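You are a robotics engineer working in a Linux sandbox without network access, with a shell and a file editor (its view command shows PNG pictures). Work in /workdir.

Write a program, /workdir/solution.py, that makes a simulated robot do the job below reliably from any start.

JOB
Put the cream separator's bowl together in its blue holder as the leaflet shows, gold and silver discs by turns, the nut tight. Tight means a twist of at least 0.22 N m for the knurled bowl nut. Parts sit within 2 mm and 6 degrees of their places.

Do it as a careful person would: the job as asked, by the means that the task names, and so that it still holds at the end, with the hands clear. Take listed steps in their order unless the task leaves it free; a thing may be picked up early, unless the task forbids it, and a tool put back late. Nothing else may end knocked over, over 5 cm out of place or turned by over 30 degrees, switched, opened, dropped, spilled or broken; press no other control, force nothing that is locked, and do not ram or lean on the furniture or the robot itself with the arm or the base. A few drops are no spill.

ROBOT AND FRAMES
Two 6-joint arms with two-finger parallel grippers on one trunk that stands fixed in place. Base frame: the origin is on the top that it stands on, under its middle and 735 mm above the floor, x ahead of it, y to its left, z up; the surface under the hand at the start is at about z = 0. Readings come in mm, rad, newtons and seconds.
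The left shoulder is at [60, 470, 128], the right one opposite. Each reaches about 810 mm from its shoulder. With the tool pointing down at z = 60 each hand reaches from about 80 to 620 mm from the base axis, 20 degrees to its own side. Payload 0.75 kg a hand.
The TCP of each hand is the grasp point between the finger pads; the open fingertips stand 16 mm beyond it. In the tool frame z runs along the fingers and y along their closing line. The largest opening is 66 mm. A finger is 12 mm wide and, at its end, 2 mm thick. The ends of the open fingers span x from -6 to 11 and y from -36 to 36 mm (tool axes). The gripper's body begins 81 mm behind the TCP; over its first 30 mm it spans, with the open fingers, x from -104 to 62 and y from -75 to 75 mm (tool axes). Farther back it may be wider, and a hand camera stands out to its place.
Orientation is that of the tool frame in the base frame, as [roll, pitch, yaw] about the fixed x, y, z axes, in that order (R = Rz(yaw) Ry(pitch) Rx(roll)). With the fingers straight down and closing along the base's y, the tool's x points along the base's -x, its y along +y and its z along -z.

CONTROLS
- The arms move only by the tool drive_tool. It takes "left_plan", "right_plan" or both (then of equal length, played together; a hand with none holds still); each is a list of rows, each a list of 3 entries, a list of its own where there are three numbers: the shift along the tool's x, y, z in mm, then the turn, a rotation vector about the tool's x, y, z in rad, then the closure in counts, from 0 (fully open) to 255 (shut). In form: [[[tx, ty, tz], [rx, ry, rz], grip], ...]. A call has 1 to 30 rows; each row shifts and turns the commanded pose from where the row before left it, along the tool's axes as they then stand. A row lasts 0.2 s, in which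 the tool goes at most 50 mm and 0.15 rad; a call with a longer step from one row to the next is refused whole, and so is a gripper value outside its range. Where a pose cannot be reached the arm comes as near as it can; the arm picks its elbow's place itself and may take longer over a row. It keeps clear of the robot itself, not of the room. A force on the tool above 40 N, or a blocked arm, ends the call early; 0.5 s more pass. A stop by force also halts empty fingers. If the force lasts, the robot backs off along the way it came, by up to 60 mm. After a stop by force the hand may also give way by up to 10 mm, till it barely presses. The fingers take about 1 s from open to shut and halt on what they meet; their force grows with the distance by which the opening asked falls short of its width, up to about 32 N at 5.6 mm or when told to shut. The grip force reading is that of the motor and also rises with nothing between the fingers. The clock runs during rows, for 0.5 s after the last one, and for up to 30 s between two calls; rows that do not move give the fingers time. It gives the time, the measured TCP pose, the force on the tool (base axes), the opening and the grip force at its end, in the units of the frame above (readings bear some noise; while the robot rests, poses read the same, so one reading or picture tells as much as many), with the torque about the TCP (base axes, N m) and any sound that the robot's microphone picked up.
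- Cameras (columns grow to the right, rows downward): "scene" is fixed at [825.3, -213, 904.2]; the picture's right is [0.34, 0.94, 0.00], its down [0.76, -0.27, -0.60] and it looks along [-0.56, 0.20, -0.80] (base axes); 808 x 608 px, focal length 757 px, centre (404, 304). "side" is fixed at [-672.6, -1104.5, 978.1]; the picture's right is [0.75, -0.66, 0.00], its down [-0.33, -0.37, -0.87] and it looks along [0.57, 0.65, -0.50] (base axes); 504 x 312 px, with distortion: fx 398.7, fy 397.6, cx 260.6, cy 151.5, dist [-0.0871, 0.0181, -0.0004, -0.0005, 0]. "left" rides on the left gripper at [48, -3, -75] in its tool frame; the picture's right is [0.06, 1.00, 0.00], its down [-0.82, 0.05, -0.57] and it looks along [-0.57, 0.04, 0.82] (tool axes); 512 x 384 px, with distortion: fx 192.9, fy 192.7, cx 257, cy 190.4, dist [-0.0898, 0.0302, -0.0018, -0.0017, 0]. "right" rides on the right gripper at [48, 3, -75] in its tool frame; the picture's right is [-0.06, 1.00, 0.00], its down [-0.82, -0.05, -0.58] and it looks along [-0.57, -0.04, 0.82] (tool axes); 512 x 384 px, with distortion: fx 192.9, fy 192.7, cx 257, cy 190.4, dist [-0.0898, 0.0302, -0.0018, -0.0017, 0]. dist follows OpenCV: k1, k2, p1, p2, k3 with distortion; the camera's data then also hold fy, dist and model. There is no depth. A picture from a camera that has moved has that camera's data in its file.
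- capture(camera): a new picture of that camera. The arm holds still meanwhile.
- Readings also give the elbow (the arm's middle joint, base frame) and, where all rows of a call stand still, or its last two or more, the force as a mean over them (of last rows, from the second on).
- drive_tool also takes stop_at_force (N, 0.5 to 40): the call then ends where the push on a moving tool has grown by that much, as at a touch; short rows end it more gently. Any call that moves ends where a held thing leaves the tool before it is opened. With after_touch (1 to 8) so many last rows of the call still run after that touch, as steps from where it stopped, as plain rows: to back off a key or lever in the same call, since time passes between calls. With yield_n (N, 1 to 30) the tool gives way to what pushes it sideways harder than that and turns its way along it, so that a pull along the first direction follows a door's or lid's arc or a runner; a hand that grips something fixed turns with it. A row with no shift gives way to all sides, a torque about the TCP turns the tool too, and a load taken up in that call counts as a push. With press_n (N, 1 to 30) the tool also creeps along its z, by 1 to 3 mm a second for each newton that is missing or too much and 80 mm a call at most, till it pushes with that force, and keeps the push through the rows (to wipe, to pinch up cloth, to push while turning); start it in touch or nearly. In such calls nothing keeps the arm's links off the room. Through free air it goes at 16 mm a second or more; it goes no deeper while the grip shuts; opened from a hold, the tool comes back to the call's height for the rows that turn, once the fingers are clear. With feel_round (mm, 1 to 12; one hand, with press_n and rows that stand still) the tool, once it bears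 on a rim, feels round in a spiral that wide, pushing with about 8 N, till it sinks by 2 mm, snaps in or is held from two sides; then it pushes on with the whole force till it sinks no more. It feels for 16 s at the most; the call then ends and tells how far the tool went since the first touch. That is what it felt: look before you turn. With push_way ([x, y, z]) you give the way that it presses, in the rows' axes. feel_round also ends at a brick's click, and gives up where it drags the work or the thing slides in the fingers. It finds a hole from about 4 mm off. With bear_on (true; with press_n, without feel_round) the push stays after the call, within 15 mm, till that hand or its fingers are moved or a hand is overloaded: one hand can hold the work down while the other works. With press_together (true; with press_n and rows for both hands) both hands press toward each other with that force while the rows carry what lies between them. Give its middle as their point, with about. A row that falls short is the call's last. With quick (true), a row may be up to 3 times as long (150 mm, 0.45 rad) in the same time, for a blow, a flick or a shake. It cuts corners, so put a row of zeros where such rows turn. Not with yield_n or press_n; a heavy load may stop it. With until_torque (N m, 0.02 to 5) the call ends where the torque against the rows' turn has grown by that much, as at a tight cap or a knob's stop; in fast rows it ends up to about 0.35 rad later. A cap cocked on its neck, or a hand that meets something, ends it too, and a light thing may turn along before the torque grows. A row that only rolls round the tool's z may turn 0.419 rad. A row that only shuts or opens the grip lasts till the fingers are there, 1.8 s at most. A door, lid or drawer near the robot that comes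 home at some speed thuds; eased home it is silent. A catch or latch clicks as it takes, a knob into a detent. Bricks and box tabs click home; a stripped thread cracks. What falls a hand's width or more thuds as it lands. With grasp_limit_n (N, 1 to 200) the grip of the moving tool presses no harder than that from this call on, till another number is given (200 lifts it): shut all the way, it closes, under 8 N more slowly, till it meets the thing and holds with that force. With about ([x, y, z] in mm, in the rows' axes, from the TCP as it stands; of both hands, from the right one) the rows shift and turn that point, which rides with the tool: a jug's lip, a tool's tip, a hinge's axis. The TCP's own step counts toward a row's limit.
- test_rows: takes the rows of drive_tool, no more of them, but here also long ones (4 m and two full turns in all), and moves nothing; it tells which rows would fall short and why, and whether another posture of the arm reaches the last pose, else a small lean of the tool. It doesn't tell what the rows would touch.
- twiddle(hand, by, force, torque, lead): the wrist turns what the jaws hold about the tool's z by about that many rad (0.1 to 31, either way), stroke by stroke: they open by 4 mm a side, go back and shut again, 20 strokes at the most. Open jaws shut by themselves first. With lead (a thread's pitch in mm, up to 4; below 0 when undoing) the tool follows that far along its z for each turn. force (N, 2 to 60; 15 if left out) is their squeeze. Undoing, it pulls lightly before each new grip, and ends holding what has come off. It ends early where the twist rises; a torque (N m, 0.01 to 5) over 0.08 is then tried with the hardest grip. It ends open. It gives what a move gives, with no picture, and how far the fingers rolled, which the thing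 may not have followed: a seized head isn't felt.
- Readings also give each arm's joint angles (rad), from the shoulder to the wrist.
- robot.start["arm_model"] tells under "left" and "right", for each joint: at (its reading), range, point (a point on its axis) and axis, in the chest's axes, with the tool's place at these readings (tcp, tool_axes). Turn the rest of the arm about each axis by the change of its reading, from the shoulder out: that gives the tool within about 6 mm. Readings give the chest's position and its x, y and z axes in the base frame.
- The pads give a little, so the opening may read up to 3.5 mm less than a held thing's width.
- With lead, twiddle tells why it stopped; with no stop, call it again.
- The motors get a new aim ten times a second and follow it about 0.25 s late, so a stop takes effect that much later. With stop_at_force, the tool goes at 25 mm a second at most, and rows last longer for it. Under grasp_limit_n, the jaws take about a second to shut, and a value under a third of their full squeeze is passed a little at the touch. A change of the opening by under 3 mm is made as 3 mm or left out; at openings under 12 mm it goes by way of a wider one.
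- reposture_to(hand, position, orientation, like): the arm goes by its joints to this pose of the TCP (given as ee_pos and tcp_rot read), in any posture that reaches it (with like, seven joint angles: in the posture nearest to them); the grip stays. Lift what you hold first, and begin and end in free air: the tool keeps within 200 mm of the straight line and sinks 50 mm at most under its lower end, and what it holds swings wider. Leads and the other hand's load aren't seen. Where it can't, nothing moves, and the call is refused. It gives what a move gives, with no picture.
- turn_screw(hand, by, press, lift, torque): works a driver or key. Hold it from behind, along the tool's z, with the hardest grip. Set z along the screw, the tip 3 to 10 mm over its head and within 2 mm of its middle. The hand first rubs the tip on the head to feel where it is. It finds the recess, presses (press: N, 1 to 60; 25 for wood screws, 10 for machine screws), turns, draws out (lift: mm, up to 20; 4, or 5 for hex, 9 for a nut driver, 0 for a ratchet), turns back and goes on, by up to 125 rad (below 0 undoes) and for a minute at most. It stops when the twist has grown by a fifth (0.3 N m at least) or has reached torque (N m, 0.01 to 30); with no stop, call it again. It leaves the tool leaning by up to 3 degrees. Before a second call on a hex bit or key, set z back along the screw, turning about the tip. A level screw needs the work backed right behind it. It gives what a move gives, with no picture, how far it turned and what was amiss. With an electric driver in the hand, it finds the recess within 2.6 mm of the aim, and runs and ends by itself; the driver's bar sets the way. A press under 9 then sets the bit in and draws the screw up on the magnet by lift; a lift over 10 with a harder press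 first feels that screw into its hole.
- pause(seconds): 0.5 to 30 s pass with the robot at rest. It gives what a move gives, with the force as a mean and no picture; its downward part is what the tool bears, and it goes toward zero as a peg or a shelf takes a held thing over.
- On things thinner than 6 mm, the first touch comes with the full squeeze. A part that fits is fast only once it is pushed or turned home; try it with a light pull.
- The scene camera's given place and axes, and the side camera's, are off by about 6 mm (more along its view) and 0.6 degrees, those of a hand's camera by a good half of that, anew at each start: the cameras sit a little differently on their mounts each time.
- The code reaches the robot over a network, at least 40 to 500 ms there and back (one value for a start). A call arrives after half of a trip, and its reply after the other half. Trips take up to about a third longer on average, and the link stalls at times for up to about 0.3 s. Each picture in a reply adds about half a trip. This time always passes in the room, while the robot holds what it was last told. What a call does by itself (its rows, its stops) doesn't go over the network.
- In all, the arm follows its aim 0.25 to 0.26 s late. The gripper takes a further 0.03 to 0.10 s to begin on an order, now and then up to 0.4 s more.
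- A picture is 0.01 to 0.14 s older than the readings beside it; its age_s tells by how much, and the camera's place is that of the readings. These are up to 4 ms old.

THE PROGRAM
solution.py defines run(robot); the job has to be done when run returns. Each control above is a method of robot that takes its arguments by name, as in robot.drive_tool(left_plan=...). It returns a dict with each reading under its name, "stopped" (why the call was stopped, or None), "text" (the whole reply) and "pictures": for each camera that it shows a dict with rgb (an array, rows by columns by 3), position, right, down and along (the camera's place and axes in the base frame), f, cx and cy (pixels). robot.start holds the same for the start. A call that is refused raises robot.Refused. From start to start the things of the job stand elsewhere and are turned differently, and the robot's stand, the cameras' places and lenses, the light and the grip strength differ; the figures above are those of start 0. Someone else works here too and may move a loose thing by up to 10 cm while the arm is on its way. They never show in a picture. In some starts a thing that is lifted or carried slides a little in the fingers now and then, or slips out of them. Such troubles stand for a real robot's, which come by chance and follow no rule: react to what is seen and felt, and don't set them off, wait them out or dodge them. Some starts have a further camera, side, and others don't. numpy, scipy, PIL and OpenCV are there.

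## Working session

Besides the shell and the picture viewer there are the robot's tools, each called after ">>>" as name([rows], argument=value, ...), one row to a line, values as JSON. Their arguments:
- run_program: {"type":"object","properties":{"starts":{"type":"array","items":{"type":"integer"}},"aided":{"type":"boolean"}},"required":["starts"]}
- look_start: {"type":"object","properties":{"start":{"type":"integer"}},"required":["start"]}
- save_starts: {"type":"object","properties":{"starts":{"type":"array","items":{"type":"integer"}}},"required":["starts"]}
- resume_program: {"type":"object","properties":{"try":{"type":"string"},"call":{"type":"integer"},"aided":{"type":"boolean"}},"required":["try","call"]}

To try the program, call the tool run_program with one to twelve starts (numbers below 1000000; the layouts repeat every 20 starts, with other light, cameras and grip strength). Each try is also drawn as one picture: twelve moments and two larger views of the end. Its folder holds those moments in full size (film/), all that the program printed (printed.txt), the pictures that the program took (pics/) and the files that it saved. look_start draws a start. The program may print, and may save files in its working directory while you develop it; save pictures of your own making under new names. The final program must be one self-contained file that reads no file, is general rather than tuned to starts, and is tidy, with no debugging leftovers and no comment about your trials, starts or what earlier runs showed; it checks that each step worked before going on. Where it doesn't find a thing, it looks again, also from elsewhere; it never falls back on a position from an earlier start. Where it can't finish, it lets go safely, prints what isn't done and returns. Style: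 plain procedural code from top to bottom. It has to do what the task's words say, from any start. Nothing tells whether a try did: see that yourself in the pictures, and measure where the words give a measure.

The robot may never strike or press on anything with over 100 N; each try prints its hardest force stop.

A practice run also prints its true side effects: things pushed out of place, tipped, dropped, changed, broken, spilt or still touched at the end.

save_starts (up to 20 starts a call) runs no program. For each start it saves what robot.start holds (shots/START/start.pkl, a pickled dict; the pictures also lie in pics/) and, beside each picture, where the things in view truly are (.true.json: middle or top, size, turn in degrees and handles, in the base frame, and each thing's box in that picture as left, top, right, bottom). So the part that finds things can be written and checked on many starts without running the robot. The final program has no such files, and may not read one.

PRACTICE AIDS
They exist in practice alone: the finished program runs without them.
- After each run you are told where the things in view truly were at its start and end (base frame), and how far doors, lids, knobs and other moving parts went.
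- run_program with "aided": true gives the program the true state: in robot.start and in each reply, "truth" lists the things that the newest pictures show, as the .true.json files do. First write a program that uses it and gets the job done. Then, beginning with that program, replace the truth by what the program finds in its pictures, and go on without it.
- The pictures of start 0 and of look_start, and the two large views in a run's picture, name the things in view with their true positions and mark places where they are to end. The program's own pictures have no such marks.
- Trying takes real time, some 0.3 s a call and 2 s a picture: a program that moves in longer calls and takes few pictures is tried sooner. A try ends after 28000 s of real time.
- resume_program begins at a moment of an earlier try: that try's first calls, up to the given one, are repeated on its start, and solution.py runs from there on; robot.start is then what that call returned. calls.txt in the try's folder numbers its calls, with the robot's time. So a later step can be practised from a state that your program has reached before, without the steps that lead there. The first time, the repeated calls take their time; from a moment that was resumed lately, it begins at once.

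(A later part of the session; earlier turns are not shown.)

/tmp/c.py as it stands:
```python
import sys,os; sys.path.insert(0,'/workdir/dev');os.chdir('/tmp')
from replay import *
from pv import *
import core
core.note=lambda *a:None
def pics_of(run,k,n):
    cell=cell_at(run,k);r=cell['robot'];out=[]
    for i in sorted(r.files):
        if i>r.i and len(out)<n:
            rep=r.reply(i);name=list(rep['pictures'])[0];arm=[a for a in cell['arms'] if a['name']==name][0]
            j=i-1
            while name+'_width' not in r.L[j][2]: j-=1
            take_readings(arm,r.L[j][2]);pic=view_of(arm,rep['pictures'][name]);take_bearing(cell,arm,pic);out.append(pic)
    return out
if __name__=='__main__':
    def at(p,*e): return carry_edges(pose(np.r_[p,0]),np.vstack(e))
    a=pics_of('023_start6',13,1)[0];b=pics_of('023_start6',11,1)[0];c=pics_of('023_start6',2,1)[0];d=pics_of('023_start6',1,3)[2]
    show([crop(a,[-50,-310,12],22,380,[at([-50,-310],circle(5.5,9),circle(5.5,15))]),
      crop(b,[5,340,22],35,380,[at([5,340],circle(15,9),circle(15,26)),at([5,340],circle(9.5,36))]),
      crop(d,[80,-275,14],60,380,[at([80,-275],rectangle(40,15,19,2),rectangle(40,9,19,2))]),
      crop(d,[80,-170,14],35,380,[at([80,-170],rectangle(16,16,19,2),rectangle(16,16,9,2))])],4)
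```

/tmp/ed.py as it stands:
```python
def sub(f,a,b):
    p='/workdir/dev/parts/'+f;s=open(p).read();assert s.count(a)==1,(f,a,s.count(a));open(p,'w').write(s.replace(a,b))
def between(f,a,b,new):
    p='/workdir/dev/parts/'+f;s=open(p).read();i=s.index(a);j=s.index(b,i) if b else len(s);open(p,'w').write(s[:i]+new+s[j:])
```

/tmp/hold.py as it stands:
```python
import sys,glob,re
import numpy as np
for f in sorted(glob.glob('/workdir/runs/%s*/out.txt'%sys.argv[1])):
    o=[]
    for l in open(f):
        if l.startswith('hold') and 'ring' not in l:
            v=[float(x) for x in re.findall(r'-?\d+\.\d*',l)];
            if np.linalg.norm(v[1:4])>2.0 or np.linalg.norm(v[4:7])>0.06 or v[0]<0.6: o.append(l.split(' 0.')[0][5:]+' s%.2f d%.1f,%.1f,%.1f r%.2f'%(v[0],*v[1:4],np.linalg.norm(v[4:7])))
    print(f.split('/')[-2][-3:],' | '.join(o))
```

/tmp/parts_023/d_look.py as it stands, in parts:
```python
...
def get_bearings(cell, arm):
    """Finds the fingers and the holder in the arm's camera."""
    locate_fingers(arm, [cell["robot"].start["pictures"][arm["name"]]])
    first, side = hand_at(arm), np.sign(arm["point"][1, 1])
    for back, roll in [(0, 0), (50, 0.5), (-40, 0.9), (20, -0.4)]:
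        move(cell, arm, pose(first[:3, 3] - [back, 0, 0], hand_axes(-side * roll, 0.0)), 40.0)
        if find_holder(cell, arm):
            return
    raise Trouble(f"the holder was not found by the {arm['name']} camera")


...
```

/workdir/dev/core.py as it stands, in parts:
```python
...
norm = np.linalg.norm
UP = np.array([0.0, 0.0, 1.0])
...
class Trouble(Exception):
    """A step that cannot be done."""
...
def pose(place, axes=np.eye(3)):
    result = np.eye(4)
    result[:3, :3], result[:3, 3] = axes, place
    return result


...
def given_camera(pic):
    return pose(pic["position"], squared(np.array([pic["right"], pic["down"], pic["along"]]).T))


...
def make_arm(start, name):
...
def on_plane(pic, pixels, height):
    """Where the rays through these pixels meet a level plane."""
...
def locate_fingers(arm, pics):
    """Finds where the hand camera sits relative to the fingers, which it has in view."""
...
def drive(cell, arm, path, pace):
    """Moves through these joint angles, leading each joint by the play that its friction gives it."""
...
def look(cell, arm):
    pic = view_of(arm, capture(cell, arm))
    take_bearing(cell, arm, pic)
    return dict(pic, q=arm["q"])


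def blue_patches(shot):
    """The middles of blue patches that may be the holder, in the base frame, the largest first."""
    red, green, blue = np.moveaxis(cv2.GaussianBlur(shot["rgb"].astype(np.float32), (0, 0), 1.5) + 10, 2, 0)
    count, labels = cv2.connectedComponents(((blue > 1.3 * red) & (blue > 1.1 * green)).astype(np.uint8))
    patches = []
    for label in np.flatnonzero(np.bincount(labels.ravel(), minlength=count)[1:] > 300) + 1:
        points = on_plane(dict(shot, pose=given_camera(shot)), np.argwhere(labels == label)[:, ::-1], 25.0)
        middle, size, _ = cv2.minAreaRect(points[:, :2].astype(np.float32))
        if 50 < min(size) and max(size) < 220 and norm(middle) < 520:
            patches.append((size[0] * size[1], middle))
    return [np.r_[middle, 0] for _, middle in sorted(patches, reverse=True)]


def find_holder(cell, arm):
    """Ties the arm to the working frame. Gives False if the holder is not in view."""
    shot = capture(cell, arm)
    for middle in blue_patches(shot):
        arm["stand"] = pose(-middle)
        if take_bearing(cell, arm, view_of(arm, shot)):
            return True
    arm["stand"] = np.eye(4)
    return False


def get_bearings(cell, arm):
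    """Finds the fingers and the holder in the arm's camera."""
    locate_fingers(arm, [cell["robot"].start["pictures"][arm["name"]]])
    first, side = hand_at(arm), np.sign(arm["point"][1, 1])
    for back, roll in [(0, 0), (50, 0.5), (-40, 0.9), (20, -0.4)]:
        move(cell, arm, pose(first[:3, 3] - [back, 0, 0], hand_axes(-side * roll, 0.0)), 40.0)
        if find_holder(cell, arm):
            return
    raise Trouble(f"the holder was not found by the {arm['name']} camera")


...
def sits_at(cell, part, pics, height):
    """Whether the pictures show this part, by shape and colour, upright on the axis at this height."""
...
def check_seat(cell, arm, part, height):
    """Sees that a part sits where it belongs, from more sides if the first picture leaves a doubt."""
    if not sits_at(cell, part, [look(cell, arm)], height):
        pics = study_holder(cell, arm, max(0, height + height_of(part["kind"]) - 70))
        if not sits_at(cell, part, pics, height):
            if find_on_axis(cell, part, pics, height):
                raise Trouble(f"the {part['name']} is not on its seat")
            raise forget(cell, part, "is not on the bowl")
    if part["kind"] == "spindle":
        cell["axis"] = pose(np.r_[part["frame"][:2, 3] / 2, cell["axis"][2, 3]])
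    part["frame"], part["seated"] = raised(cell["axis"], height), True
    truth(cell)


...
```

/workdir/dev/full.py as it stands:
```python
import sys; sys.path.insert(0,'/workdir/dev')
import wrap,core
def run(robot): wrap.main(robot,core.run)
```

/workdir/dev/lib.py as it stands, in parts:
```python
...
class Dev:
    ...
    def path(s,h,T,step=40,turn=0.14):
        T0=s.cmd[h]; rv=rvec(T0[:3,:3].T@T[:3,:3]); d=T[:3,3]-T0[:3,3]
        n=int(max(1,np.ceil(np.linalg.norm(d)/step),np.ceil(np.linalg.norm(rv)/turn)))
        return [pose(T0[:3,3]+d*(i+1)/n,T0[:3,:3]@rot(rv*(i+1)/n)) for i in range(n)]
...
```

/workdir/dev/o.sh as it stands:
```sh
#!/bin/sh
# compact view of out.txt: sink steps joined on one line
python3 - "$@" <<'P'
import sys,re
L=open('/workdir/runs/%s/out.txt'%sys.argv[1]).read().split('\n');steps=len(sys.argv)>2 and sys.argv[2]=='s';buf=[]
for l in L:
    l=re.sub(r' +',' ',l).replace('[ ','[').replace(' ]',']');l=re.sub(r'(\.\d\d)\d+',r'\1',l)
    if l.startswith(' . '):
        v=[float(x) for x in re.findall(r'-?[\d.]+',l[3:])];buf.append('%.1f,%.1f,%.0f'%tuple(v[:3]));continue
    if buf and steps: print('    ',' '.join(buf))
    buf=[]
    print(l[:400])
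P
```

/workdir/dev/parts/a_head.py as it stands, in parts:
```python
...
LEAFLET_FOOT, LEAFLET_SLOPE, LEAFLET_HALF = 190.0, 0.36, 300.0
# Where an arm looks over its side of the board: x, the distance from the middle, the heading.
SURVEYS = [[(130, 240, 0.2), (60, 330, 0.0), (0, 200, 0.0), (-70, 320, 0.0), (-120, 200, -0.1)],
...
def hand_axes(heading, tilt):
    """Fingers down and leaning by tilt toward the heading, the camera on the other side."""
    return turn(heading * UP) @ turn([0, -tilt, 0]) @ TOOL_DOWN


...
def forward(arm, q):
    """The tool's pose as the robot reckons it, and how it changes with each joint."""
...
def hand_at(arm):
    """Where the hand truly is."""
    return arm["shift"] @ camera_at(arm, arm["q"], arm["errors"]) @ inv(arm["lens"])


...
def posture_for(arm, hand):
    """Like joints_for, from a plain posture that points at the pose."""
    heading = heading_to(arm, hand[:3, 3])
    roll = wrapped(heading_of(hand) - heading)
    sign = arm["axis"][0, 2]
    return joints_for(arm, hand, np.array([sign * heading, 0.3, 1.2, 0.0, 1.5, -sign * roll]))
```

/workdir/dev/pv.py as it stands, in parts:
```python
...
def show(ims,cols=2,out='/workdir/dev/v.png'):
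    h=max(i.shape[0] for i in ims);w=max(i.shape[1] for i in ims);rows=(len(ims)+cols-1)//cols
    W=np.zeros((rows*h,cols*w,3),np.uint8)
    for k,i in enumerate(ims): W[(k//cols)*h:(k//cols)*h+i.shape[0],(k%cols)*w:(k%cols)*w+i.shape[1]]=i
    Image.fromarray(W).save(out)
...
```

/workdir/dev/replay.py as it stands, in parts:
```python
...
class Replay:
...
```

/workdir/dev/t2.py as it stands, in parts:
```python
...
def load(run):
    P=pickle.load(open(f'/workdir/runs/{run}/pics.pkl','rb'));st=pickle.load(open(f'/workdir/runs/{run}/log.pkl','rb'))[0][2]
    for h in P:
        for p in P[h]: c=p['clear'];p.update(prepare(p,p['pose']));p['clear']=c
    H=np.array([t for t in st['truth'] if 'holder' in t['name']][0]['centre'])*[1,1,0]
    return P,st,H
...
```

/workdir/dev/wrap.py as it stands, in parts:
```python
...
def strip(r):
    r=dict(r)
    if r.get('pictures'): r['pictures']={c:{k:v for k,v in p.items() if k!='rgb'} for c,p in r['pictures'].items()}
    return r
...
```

```bash
cd /workdir
for s in 121 122 123 125 129 133 135 136 137; do echo "== $s"; sh dev/o.sh 028_start$s | sed -n '/== 1 ring/,/== 2 dis/p' | grep -e OFFSET -e sits -e TRUE -e spread -e Trying -e seat | sed 's/bowspi[^ ]* 28-137 t0//' | cut -c1-70 | tr '\n' ';'; echo; done
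python3 - <<'P'
import glob,re,collections
R=collections.defaultdict(list)
for f in sorted(glob.glob('/workdir/runs/028*/out.txt')):
    for l in open(f):
        if l.startswith('skip'): print(f[-11:-8],l.strip())
        if l.startswith('DROP'):
            m=re.match(r'DROP (.*) (low|high) \[(.*?)\] -> (.*)',l);name,mode,p,res=m.groups();res=eval(res);z=float(p.split()[2])
            k=('disc' if name in('gold disc','silver disc') else name,mode)
            R[k].append((z,res[0][2] if len(res)==1 else [r[2] for r in res],res[0][1][2] if res else None))
for k,v in R.items(): print(k,' '.join('%d:t%s/z%s'%x for x in sorted(v,key=lambda x:x[0])))
P
```

```text
== 121
OFFSET; TRUE #136  searin(3,2) 46-58 t6;sits True ring [2.34 1.9 1.13] 0.04 0.60;sits True ring [2.59 2.46 0.6] 0.09 0.73;the ring is not on its seat;spread [-0.45 -0.26 0.31];spread [0.54 -0.15 0.28];sits True ring [0.06 0.8 -1.48] 0.0 0.98; TRUE #192  searin(0,1) 47-52 t0;
== 122
sits True ring [-1.19 -1.08 0.69] 0.07 0.94;sits True ring [-1.02 -0.98 1.08] 0.0 0.78; TRUE #142  searin(-1,-2) 47-57 t4;
== 123
OFFSET; TRUE #139  searin(0,0) 46-56 t3;sits True ring [0.84 0.19 0.25] 0.06 0.89;sits True ring [0.74 0.58 -0.91] 0.0 0.83; TRUE #148  searin(0,0) 46-56 t3;
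== 125
sits True ring [-0.48 -1.19 -1.47] 0.02 0.92; TRUE #138  searin(-1,-1) 47-52 t0;
== 129
OFFSET; TRUE #132  searin(-5,3) 47-59 t7;sits True ring [-4.17 2.95 1.91] 0.12 0.94;sits True ring [-3.91 3.08 0.89] 0.13 0.82;the ring is not on its seat;spread [-0.16 -0.06 0.94];spread [-0.16 -0.81 0.82];sits True ring [-0.06 -0.18 -1.37] 0.0 0.93; TRUE #174  searin(0,-1) 47-52 t0;
== 133
OFFSET; TRUE #131  searin(2,0) 46-57 t4;sits True ring [1.7 0.37 0.24] 0.05 0.99;sits True ring [1.69 0.93 -0.81] 0.0 0.80; TRUE #140  searin(2,0) 46-57 t4;
== 135
OFFSET; TRUE #132  searin(-2,2) 47-59 t6;sits True ring [-2.37 2.32 1.68] 0.1 0.82;sits True ring [-2.27 2.24 1.69] 0.10 0.76;the ring is not on its seat;spread [0.39 -0.88 0.12];spread [0.55 -0.67 -0.22];sits True ring [-0.58 0.88 -1.3] 0.0 0.95; TRUE #178  searin(0,1) 47-52 t0;
== 136
OFFSET; TRUE #148  searin(3,-3) 46-59 t7;sits True ring [3.41 -3.18 1.97] 0.11 0.82;sits True ring [3.46 -3.1 1.89] 0.11 0.79;the ring is not on its seat;spread [-0.58 -0.01 0.08];spread [-0.04 0.75 0.04];sits True ring [0.97 -0.09 -1.85] 0.0 0.88; TRUE #199  searin(0,0) 47-52 t0;
== 137
OFFSET; TRUE #137  searin(3,-4) 46-59 t7;sits True ring [3.31 -3.1 1.49] 0.11 0.80;sits True ring [3.39 -3.07 1.33] 0.11 0.78;the ring is not on its seat;spread [-0.29 -0.44 0.76];spread [0.24 -0.07 0.39];sits True ring [0.57 0.32 -1.33] 0.0 0.84; TRUE #189  searin(0,0) 47-52 t0;
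133 skip nut the nut is not in the hand
('distributor', 'high') 75:t[]/zNone 87:t0/z39 103:t0/z39 151:t0/z39 154:t0/z39 154:t0/z39 158:t0/z39 163:t[4, 0]/z52 168:t0/z39
('disc', 'low') 52:t[]/zNone 52:t[]/zNone 52:t[]/zNone 54:t[]/zNone 59:t[]/zNone 62:t[0, 180]/z32 69:t0/z15 71:t0/z15 72:t0/z15 72:t40/z29 73:t16/z22 73:t49/z32 73:t0/z15 73:t40/z29 73:t[40, 40]/z30 73:t40/z29 74:t51/z32 74:t0/z15 74:t180/z15 74:t0/z15 74:t53/z32 74:t40/z29 75:t0/z15 75:t15/z21 76:t51/z32 80:t52/z32 81:t40/z30 84:t16/z21 87:t0/z15 101:t0/z15 126:t18/z22 132:t[180, 152, 0]/z15 142:t22/z24 162:t0/z15 165:t22/z24 166:t36/z46 167:t180/z15 168:t180/z15 169:t0/z33 172:t180/z15 173:t[]/zNone 173:t16/z22
('disc', 'high') 54:t[]/zNone 80:t[]/zNone 84:t51/z32 101:t[]/zNone 107:t[]/zNone 124:t180/z15 127:t[]/zNone 132:t[]/zNone 140:t[]/zNone 157:t0/z15 158:t40/z29 158:t0/z32 159:t9/z20 159:t45/z31 159:t0/z15 159:t0/z15 159:t39/z30 161:t1/z59 161:t59/z33 161:t55/z32 161:t151/z22 161:t0/z15 162:t[0, 0]/z15 162:t180/z15 163:t0/z15 164:t0/z15 164:t0/z15 167:t3/z62 170:t0/z15 171:t1/z59
('top disc', 'high') 147:t180/z22 154:t113/z28 155:t0/z22 156:t0/z22 156:t[40, 0]/z30
('hood', 'high') 24:t0/z46 119:t0/z46 135:t0/z46 142:t90/z31 148:t90/z40 148:t90/z40 149:t[]/zNone 149:t90/z40 149:t111/z33
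('nut', 'high') 66:t[]/zNone 126:t[]/zNone 127:t[]/zNone 149:t0/z18 152:t180/z18 155:t0/z18 166:t[]/zNone 168:t0/z36
('top disc', 'low') 67:t0/z22 68:t41/z35 162:t15/z28 163:t16/z28
```

```bash
cd /workdir; python3 - <<'P'
import sys,glob; sys.path.insert(0,'/workdir/dev')
from pv import *
fs=sorted(glob.glob('runs/028_start134/pics/*left.png'))+['runs/028_start134/pics/000_right.png','runs/023_start13/pics/000_right.png'];print(fs)
show([np.array(Image.open(f).convert('RGB'))[::1,::1] for f in [fs[0],fs[2],fs[-2],fs[-1]]],2)
P
```

```text
['runs/028_start134/pics/000_left.png', 'runs/028_start134/pics/002_left.png', 'runs/028_start134/pics/004_left.png', 'runs/028_start134/pics/007_left.png', 'runs/028_start134/pics/009_left.png', 'runs/028_start134/pics/000_right.png', 'runs/023_start13/pics/000_right.png']
```

View /workdir/dev/v.png

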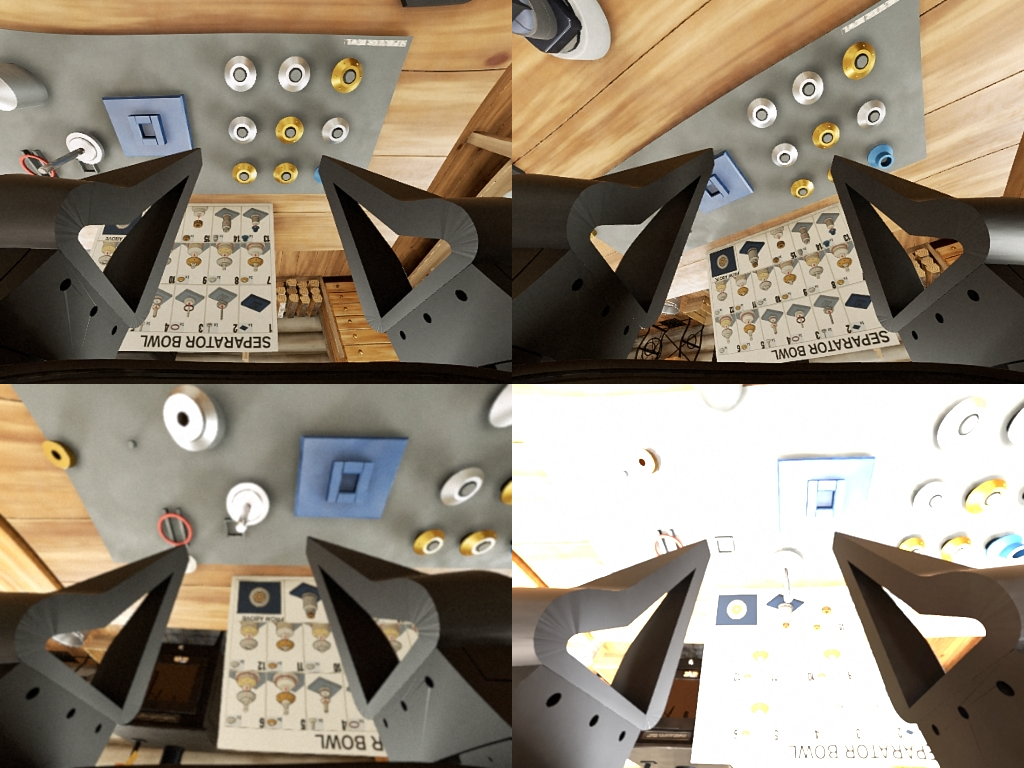

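```bash
cd /workdir; cat > /tmp/h.py <<'P'
import sys,os; sys.path.insert(0,'/workdir/dev');os.chdir('/tmp')
from replay import *
from pv import *
import core
r=Replay('028_start134');cell={"robot": r, "arms": [make_arm(r.start, name) for name in ("left", "right")],"axis": pose(28*UP), "parts": [], "lost": []}
bp=core.blue_patches;ft=core.fit;ims=[]
def b(shot):
    o=bp(shot);print('patches',o)
    red, green, blue = np.moveaxis(cv2.GaussianBlur(shot["rgb"].astype(np.float32), (0, 0), 1.5) + 10, 2, 0)
    m=(blue > 1.3 * red) & (blue > 1.1 * green);im=shot['rgb'].copy();im[m]=[255,0,255];ims.append(im);return o
def f(*a):
    o=ft(*a);print('  fit',o[0].round(1),round(o[2],2),o[3]);return o
core.blue_patches=b;core.fit=f
try: get_bearings(cell,cell['arms'][0])
except Trouble as t: print(t)
show(ims[:4],2)
im=r.start['pictures']['left']['rgb'];print(im[105,130],im[130,175],im[145,150],im[90,200])
P
python3 /tmp/h.py
```

```text
  fit [-1.1  1.1 -1.3  0.2  0.7 -0.1] 0.99 116
patches []
patches []
patches []
patches []
the holder was not found by the left camera
[150 159 178] [152 163 185] [153 162 183] [144 140 129]
```

View /workdir/dev/v.png

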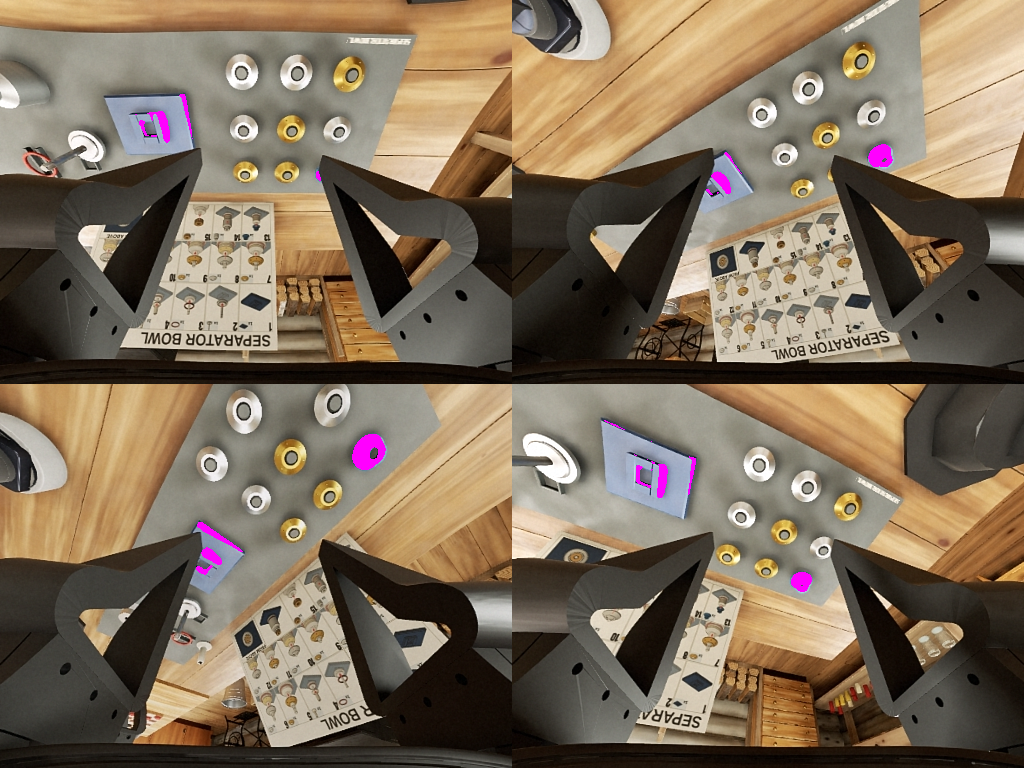

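```bash
cd /workdir; python3 - <<'P'
import sys;sys.path.insert(0,'/tmp')
from ed import *
between('d_look.py','def blue_patches(','def find_holder(','''def blue_patches(shot):
    """The middles of blue patches that may be the holder, in the base frame, for several degrees of blueness."""
    red, green, blue = np.moveaxis(cv2.GaussianBlur(shot["rgb"].astype(np.float32), (0, 0), 1.5) + 10, 2, 0)
    middles = []
    for excess in (0.3, 0.15, 0.5, 0.07, 0.03):
        mask = (blue > (1 + excess) * red) & (blue > (1 + excess / 3) * green)
        count, labels = cv2.connectedComponents(mask.astype(np.uint8))
        for label in np.flatnonzero(np.bincount(labels.ravel(), minlength=count)[1:] > 300) + 1:
            points = on_plane(dict(shot, pose=given_camera(shot)), np.argwhere(labels == label)[:, ::-1], 25.0)
            middle, size, _ = cv2.minAreaRect(points[:, :2].astype(np.float32))
            is_new = all(norm(np.subtract(middle, other[:2])) > 6 for other in middles)
            if 70 < min(size) and max(size) < 220 and norm(middle) < 520 and is_new:
                middles.append(np.r_[middle, 0])
    return middles


''')
sub('d_look.py','[(0, 0), (50, 0.5), (-40, 0.9), (20, -0.4)]','[(0, 0), (0, -0.5), (-50, -0.9), (50, 0.4)]')
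sub('g_fit.py','''    if not sits_at(cell, part, [look(cell, arm)], height):
''','''    if not sits_at(cell, part, [look(cell, arm)], height):
        if part["kind"] == "ring" and part["support"] > 0.6:
            raise Trouble("the ring is not on its seat")
''')
P
sh dev/build.sh; ls shots/5; cat > /tmp/h2.py <<'P'
import sys,os,glob; sys.path.insert(0,'/workdir/dev');os.chdir('/tmp')
from replay import *
from pv import *
import core,types
fc=core.find_camera;S=[]
def f(*a):
    o=fc(*a);S.append(o and round(float(o[2]),2));return o
core.find_camera=f
starts=[(d.split('/')[-2],pickle.load(open(d,'rb'))) for d in sorted(glob.glob('/workdir/shots/*/start.pkl'))[int(sys.argv[1])::2]]
starts+=[(d[-3:],Replay(d.split('/')[-1]).start) for d in sorted(glob.glob('/workdir/runs/02[78]*'))[int(sys.argv[1])::2]]
ok=[]
for n,st in starts:
    for name in ('left','right'):
        arm=make_arm(st,name);cell={'parts':[]};core.capture=lambda c,a:st['pictures'][name];S.clear()
        try: locate_fingers(arm,[st['pictures'][name]]);r=find_holder(cell,arm)
        except Trouble as t: r=str(t)
        if r is not True or len(S)>1 or S[-1]<.7: print(n,name,r,S,end=' | ')
        else: ok.append(S[-1])
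print(len(ok),np.percentile(ok,[0,10,50]))
P
python3 /tmp/h2.py 0 & python3 /tmp/h2.py 1 > /tmp/b.txt; wait; cat /tmp/b.txt
```

```text
pics
start.pkl
41 right False [] | 49 left True [0.68] | 98 [0.7  0.76 0.85]
13 right False [] | 60 left True [0.69] | 119 right True [0.68] | 135 left True [0.69] | 96 [0.7  0.79 0.84]
```

```bash
cd /workdir; python3 - <<'P'
import sys,glob; sys.path.insert(0,'/workdir/dev')
from pv import *
st=pickle.load(open('shots/41/start.pkl','rb'))
fs=sorted(glob.glob('runs/023_start13/pics/*right.png'));print(len(fs))
ims=[st['pictures']['right']['rgb'],st['pictures']['left']['rgb']]+[np.array(Image.open(f).convert('RGB')) for f in fs[1:4:2]]
show(ims,2)
v=[]
for d in sorted(glob.glob('/workdir/shots/*/start.pkl')):
    st=pickle.load(open(d,'rb'))
    for c in ('left','right'):
        im=st['pictures'][c]['rgb'][:160];v.append((round(float(np.median(im))),round(float((im.min(2)>245).mean()),2),d.split('/')[-2]+c[0]))
v.sort();print(v[:5],v[-8:])
P
```

```text
5
[(101, 0.0, '35l'), (106, 0.0, '5l'), (107, 0.0, '22r'), (111, 0.0, '38r'), (112, 0.0, '45r')] [(175, 0.03, '6l'), (176, 0.01, '20r'), (179, 0.03, '78l'), (181, 0.03, '78r'), (187, 0.05, '3l'), (193, 0.03, '60r'), (198, 0.04, '3r'), (255, 0.9, '13r')]
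```

View /workdir/dev/v.png

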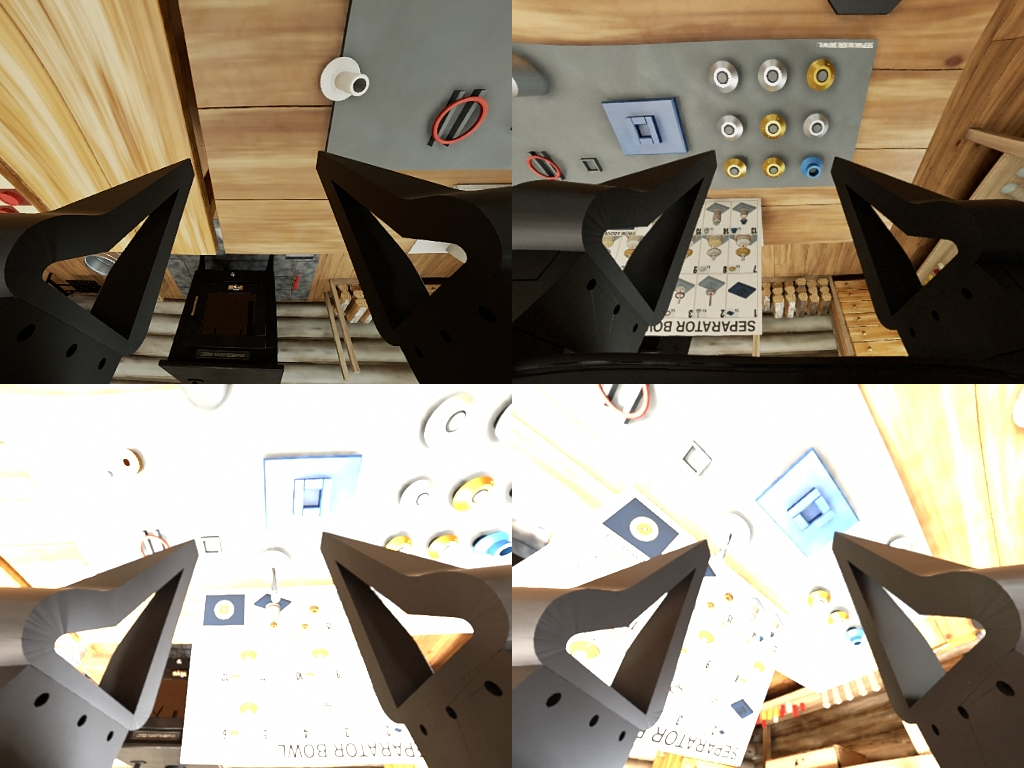

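```bash
cd /workdir; python3 - <<'P'
import sys,glob; sys.path.insert(0,'/workdir/dev')
from pv import *
from replay import Replay
S=[(d.split('/')[-2],pickle.load(open(d,'rb'))) for d in sorted(glob.glob('/workdir/shots/*/start.pkl'))]
S+=[(d[-3:],Replay(d.split('/')[-1]).start) for d in sorted(glob.glob('/workdir/runs/02[78]*'))]
for c in ('left','right'):
    P=np.array([s[c+'_ee_pos'] for n,s in S]);print(c,np.percentile(P,[0,2,10,50,90,98,100],axis=0).round().T.tolist())
    m=np.median(P,0)
    for (n,s),p in zip(S,P):
        if norm(p-m)>90: print(n,p,s[c+'_tcp_rot'],s[c+'_joint angles'],s['arm_model'][c]['point'][1],[t['centre'] for t in s.get('truth',[]) if 'holder' in t['name']])
print(np.percentile([s['arm_model']['left']['point'][1] for n,s in S],[0,50,100],axis=0),np.percentile([s['chest position'] for n,s in S],[0,50,100],axis=0))
P
```

```text
left [[270.0, 273.0, 290.0, 330.0, 366.0, 375.0, 412.0], [69.0, 75.0, 86.0, 151.0, 257.0, 310.0, 384.0], [222.0, 222.0, 223.0, 225.0, 293.0, 317.0, 347.0]]
1 [411.9 384.2 264. ] [3.135, -0.019, 3.14] [0.239, 0.03, 0.0, 1.415, -0.002, 1.717, 0.237] [60.0, 470.0, 0.0] []
12 [383.6 259.6 224.5] [3.131, -0.016, 3.138] [0.576, 0.101, 0.0, 1.457, 0.0, 1.604, 0.572] [60.0, 470.0, 0.0] []
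14 [334.4 251.8 224.7] [3.129, -0.014, 3.138] [0.672, -0.017, 0.0, 1.604, 0.0, 1.576, 0.668] [60.0, 470.0, 0.0] []
16 [363.5 256.9 224.4] [3.129, -0.017, 3.14] [0.613, 0.052, 0.0, 1.52, 0.0, 1.59, 0.609] [60.0, 470.0, 0.0] []
21 [296.6 296.  347.1] [3.129, -0.014, 3.14] [0.635, -0.133, 0.0, 1.314, -0.002, 1.977, 0.632] [60.0, 470.0, 0.0] []
24 [326.9 260.8 224.7] [3.129, -0.014, 3.138] [0.665, -0.054, 0.0, 1.648, 0.0, 1.569, 0.661] [60.0, 470.0, 0.0] []
26 [280.6 216.3 308.7] [3.126, -0.012, 3.138] [0.855, -0.03, 0.0, 1.335, 0.0, 1.857, 0.852] [60.0, 470.0, 0.0] []
32 [281.3 216.  289.9] [3.128, -0.012, 3.138] [0.853, -0.044, 0.0, 1.415, 0.0, 1.789, 0.85] [60.0, 470.0, 0.0] []
39 [272.9 225.7 316.9] [3.13, -0.012, 3.138] [0.853, -0.065, 0.0, 1.346, 0.002, 1.878, 0.848] [60.0, 470.0, 0.0] []
41 [283.1 309.3 326.6] [3.131, -0.014, 3.14] [0.625, -0.218, 0.0, 1.475, 0.0, 1.902, 0.623] [60.0, 470.0, 0.0] []
46 [375.  274.9 224.3] [3.131, -0.017, 3.138] [0.555, 0.051, 0.0, 1.522, 0.0, 1.59, 0.55] [60.0, 470.0, 0.0] []
52 [333.3 253.2 268.4] [3.131, -0.016, 3.138] [0.668, -0.016, 0.0, 1.454, 0.002, 1.721, 0.665] [60.0, 470.0, 0.0] []
56 [290.1 204.  296.7] [3.128, -0.012, 3.14] [0.857, 0.014, 0.0, 1.325, 0.0, 1.824, 0.855] [60.0, 470.0, 0.0] []
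6 [339.6 244.6 269. ] [3.128, -0.016, 3.138] [0.679, 0.023, 0.0, 1.408, 0.0, 1.733, 0.675] [60.0, 470.0, 0.0] []
61 [296.2 296.8 308.6] [3.131, -0.014, 3.138] [0.634, -0.178, 0.0, 1.497, 0.0, 1.84, 0.63] [60.0, 470.0, 0.0] []
64 [371.9 242.5 224.2] [3.13, -0.015, 3.138] [0.63, 0.103, 0.0, 1.456, 0.0, 1.604, 0.627] [60.0, 470.0, 0.0] []
66 [289.4 204.6 315.4] [3.126, -0.012, 3.138] [0.859, 0.028, 0.0, 1.241, 0.0, 1.892, 0.853] [60.0, 470.0, 0.0] []
68 [369.4 257.1 254.3] [3.131, -0.017, 3.138] [0.602, 0.073, 0.0, 1.393, 0.002, 1.696, 0.599] [60.0, 470.0, 0.0] []
76 [294.2 197.9 309.5] [3.126, -0.014, 3.14] [0.86, 0.052, 0.0, 1.232, 0.0, 1.878, 0.857] [60.0, 470.0, 0.0] []
79 [375.1 319.7 246.2] [3.133, -0.017, 3.138] [0.445, -0.021, 0.0, 1.536, 0.0, 1.648, 0.442] [60.0, 470.0, 0.0] []
101 [316.2 274.2 225.3] [3.129, -0.012, 3.14] [0.654, -0.112, 0.0, 1.707, -0.002, 1.564, 0.651] [60.0, 470.0, 0.0] [[335.0, 65.0, 24.0]]
110 [293.9 197.6 302.5] [3.126, -0.012, 3.138] [0.862, 0.045, 0.0, 1.265, 0.0, 1.852, 0.857] [60.0, 470.0, 0.0] [[335.0, 15.0, 24.0]]
111 [276.1  84.8 277. ] [3.124, -0.01, 3.134] [1.059, 0.351, 0.0, 0.925, 0.002, 1.888, 1.052] [60.0, 470.0, 0.0] [[335.0, -85.0, 24.0]]
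119 [337.2 247.4 266.5] [3.129, -0.016, 3.137] [0.675, 0.007, 0.0, 1.435, 0.002, 1.719, 0.672] [60.0, 470.0, 0.0] [[335.0, 65.0, 24.0]]
121 [321.6 268.5 270.6] [3.129, -0.014, 3.138] [0.656, -0.077, 0.0, 1.518, 0.0, 1.719, 0.653] [60.0, 470.0, 0.0] [[335.0, 65.0, 24.0]]
134 [282.8 213.9 293.1] [3.128, -0.009, 3.14] [0.855, -0.033, 0.0, 1.395, -0.002, 1.799, 0.852] [60.0, 470.0, 0.0] [[335.0, 15.0, 24.0]]
135 [271.7  98.2 277.7] [3.123, -0.011, 3.134] [1.054, 0.29, 0.0, 1.016, 0.0, 1.859, 1.045] [60.0, 470.0, 0.0] [[335.0, -85.0, 24.0]]
137 [270.2 102.5 281.5] [3.124, -0.011, 3.136] [1.051, 0.274, 0.0, 1.026, 0.0, 1.862, 1.045] [60.0, 470.0, 0.0] [[335.0, -35.0, 24.0]]
right [[278.0, 278.0, 297.0, 331.0, 347.0, 362.0, 395.0], [-470.0, -238.0, -190.0, -118.0, -58.0, -15.0, 4.0], [202.0, 222.0, 222.0, 224.0, 269.0, 290.0, 300.0]]
1 [286.  -14.9 222.1] [-3.122, -0.012, -3.133] [1.108, 0.634, 0.0, 0.642, 0.003, 1.888, 1.1] [60.0, -470.0, 0.0] []
11 [ 298.5 -190.   287.5] [-3.128, -0.012, -3.14] [0.864, 0.063, 0.0, 1.293, 0.0, 1.803, 0.86] [60.0, -470.0, 0.0] []
18 [ 299.  -188.7  298.2] [-3.129, -0.011, -3.136] [0.866, 0.077, 0.0, 1.241, 0.0, 1.841, 0.859] [60.0, -470.0, 0.0] []
2 [ 303.4 -182.3  288.6] [-3.128, -0.014, -3.138] [0.867, 0.098, 0.0, 1.246, 0.002, 1.817, 0.864] [60.0, -470.0, 0.0] []
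21 [285.9 -20.1 222. ] [-3.122, -0.012, -3.131] [1.105, 0.602, 0.0, 0.698, 0.003, 1.864, 1.094] [60.0, -470.0, 0.0] []
31 [ 360.8 -209.6  224.2] [-3.131, -0.016, -3.138] [0.712, 0.145, 0.0, 1.401, 0.002, 1.616, 0.707] [60.0, -470.0, 0.0] []
41 [ 394.6 -469.9  202. ] [3.141, -0.019, 3.138] [0.0, -0.065, 0.0, 1.733, 0.0, 1.492, 0.003] [60.0, -470.0, 0.0] []
47 [ 343.1 -237.9  225.1] [-3.129, -0.012, -3.138] [0.688, 0.035, 0.0, 1.539, 0.0, 1.585, 0.682] [60.0, -470.0, 0.0] []
51 [ 362.4 -207.4  223.8] [-3.128, -0.016, -3.138] [0.716, 0.155, 0.0, 1.388, 0.0, 1.621, 0.712] [60.0, -470.0, 0.0] []
52 [284.1 -44.7 265.7] [-3.122, -0.01, -3.133] [1.086, 0.546, 0.0, 0.642, 0.002, 1.976, 1.077] [60.0, -470.0, 0.0] []
61 [287.    3.5 221.9] [-3.122, -0.011, -3.133] [1.124, 0.84, 0.0, 0.253, 0.002, 2.07, 1.115] [60.0, -470.0, 0.0] []
62 [ 296.2 -193.9  300.2] [-3.127, -0.014, -3.138] [0.862, 0.059, 0.0, 1.257, 0.002, 1.847, 0.859] [60.0, -470.0, 0.0] []
65 [ 365.  -202.7  223.8] [-3.128, -0.016, -3.138] [0.721, 0.171, 0.0, 1.365, 0.0, 1.627, 0.716] [60.0, -470.0, 0.0] []
67 [ 349.4 -228.6  224.5] [-3.13, -0.014, -3.138] [0.695, 0.072, 0.0, 1.496, 0.0, 1.595, 0.691] [60.0, -470.0, 0.0] []
7 [ 342.8 -238.3  224.6] [-3.131, -0.016, -3.136] [0.686, 0.033, 0.0, 1.541, 0.002, 1.587, 0.679] [60.0, -470.0, 0.0] []
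75 [ 296.9 -192.   276.2] [-3.127, -0.01, -3.136] [0.866, 0.045, 0.0, 1.356, 0.0, 1.759, 0.859] [60.0, -470.0, 0.0] []
78 [ 300.2 -187.   289.7] [-3.128, -0.012, -3.136] [0.867, 0.077, 0.0, 1.269, 0.0, 1.813, 0.86] [60.0, -470.0, 0.0] []
101 [286.  -13.6 221.6] [-3.12, -0.012, -3.133] [1.11, 0.644, 0.0, 0.625, 0.003, 1.897, 1.101] [60.0, -470.0, 0.0] [[335.0, 65.0, 24.0]]
107 [ 343.2 -238.7  257.6] [-3.13, -0.016, -3.137] [0.686, 0.038, 0.0, 1.426, 0.0, 1.698, 0.679] [60.0, -470.0, 0.0] [[335.0, -85.0, 24.0]]
125 [ 299.3 -189.   281.3] [-3.129, -0.01, -3.138] [0.866, 0.063, 0.0, 1.316, 0.0, 1.78, 0.86] [60.0, -470.0, 0.0] [[335.0, -85.0, 24.0]]
[[ 60. 470.   0.]
 [ 60. 470.   0.]
 [ 60. 470.   0.]] [[ -0.2  -0.3 127.8]
 [ -0.    0.  128. ]
 [  0.3   0.3 128.2]]
```

```bash
cd /workdir; python3 - <<'P'
import sys;sys.path.insert(0,'/tmp')
from ed import *
between('d_look.py','''    first, side = hand_at(arm)''','''        if find_holder(cell, arm):''','''    side = np.sign(arm["point"][1, 1])
    for x, y, heading in FIRST_LOOKS:
        posture = posture_for(arm, pose([x, side * y, 255], hand_axes(-side * heading, 0.0)))
        drive(cell, arm, list(np.linspace(arm["q"], posture, 8)[1:]), 40.0)
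''')
sub('a_head.py','''# Where an arm looks over its side''','''# Where an arm looks for the holder, in the base frame: x, the distance from the middle, the heading.
FIRST_LOOKS = [(355, 170, 0.0), (330, 200, -0.6), (290, 170, 0.9), (370, 260, -0.3)]
# Where an arm looks over its side''')
P
sh dev/build.sh; python3 - <<'P'
import sys,glob; sys.path.insert(0,'/workdir/dev')
from pv import *
for n in (61,41):
    st=pickle.load(open(f'/workdir/shots/{n}/start.pkl','rb'))
    for c,side in(('left',1),('right',-1)):
        arm=make_arm(st,c)
        for x,y,h in FIRST_LOOKS:
            q=posture_for(arm,pose([x,side*y,255],hand_axes(-side*h,0.)));print(q,min(forward(arm,p)[0][2,3] for p in np.linspace(arm['q'],q,8)).round(),end=' ')
        print()
P
cp dev/full.py solution.py
```

```text
[0.79 0.22 1.19 0.   1.73 0.79] 255.0 [0.79 0.08 1.38 0.   1.68 1.38] 255.0 [0.92 0.07 1.4  0.   1.68 0.02] 255.0 [0.6  0.06 1.41 0.   1.67 0.89] 255.0 
[0.79 0.22 1.19 0.   1.73 0.79] 222.0 [0.79 0.08 1.38 0.   1.68 1.38] 222.0 [0.92 0.07 1.4  0.   1.68 0.02] 222.0 [0.6  0.06 1.41 0.   1.67 0.89] 222.0 
[0.79 0.22 1.19 0.   1.73 0.79] 255.0 [0.79 0.08 1.38 0.   1.68 1.38] 255.0 [0.92 0.07 1.4  0.   1.68 0.02] 255.0 [0.6  0.06 1.41 0.   1.67 0.89] 255.0 
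[0.79 0.22 1.19 0.   1.73 0.79] 202.0 [0.78 0.08 1.38 0.   1.68 1.38] 202.0 [0.92 0.07 1.4  0.   1.68 0.02] 202.0 [0.6  0.06 1.41 0.   1.67 0.89] 202.0 
```

```bash
cd /workdir; ls; ls dev dev/parts; wc -l dev/parts/*.py; cat solution.py; cat dev/build.sh; cat dev/wrap.py; ls /tmp/ed.py /tmp/c.py /tmp/hold.py
```

```text
dev
pics
runs
shots
solution.py
start0
dev:
__pycache__
an1.py
an2.py
an3.py
build.sh
cal1.pkl
cal1.py
cal2.pkl
cal2.py
core.py
drop.py
expo.py
fing.py
fing2.py
full.py
kin1.py
lib.py
m0.png
m1.png
mont.py
nut1.py
nut2.py
nut3.py
o.sh
parts
pf.py
pf2.py
pv.py
replay.py
res.py
t1.pkl
t1.py
t2.py
t3.py
tm.py
v.png
vis.py
w.png
wrap.py

dev/parts:
a_head.py
b_vision.py
c_motion.py
d_look.py
e_find.py
f_grip.py
g_fit.py
z_dev.py
  259 dev/parts/a_head.py
  316 dev/parts/b_vision.py
  225 dev/parts/c_motion.py
   96 dev/parts/d_look.py
  168 dev/parts/e_find.py
  239 dev/parts/f_grip.py
  333 dev/parts/g_fit.py
   23 dev/parts/z_dev.py
 1659 total
import sys; sys.path.insert(0,'/workdir/dev')
import wrap,core
def run(robot): wrap.main(robot,core.run)
cat /workdir/dev/parts/[a-z]_*.py > /workdir/dev/core.py
"""Development wrapper: records every call, silences stdout."""
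import sys,pickle,time,traceback,copy
sys.path.insert(0,'/workdir/dev')
import numpy as np
np.set_printoptions(precision=2,suppress=True,linewidth=200)
def strip(r):
    r=dict(r)
    if r.get('pictures'): r['pictures']={c:{k:v for k,v in p.items() if k!='rgb'} for c,p in r['pictures'].items()}
    return r
class Rec:
    def __init__(s,robot): s._r=robot;s.start=robot.start;s.Refused=robot.Refused;s.log=[('start',{},strip(robot.start))]
    def __getattr__(s,name):
        f=getattr(s._r,name)
        def call(**kw):
            try: r=f(**kw)
            except s.Refused as e: s.log.append((name,kw,{'refused':str(e)}));print('REFUSED',e);raise
            s.log.append((name,kw,strip(r)))
            if r.get('stopped'):print('#%d STOPPED'%(len(s.log)-1),r['stopped'])
            if name!='capture':
                for line in r['text'].split('\n'):
                    if 'sound' in line.lower() or 'heard' in line.lower():print('#%d'%(len(s.log)-1),line)
            return r
        return call
def main(robot,body):
    out=sys.stdout;sys.stdout=open('out.txt','w',buffering=1);rec=Rec(robot);t=time.process_time();msg=None
    try: msg=body(rec)
    except Exception: traceback.print_exc(file=sys.stdout);msg='EXC '+traceback.format_exc().split('\n')[-2]
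    pickle.dump(rec.log,open('log.pkl','wb'));sys.stdout.close();sys.stdout=out
    print(msg,'calls',len(rec.log),'cpu %.0f'%(time.process_time()-t))
/tmp/c.py
/tmp/ed.py
/tmp/hold.py
```

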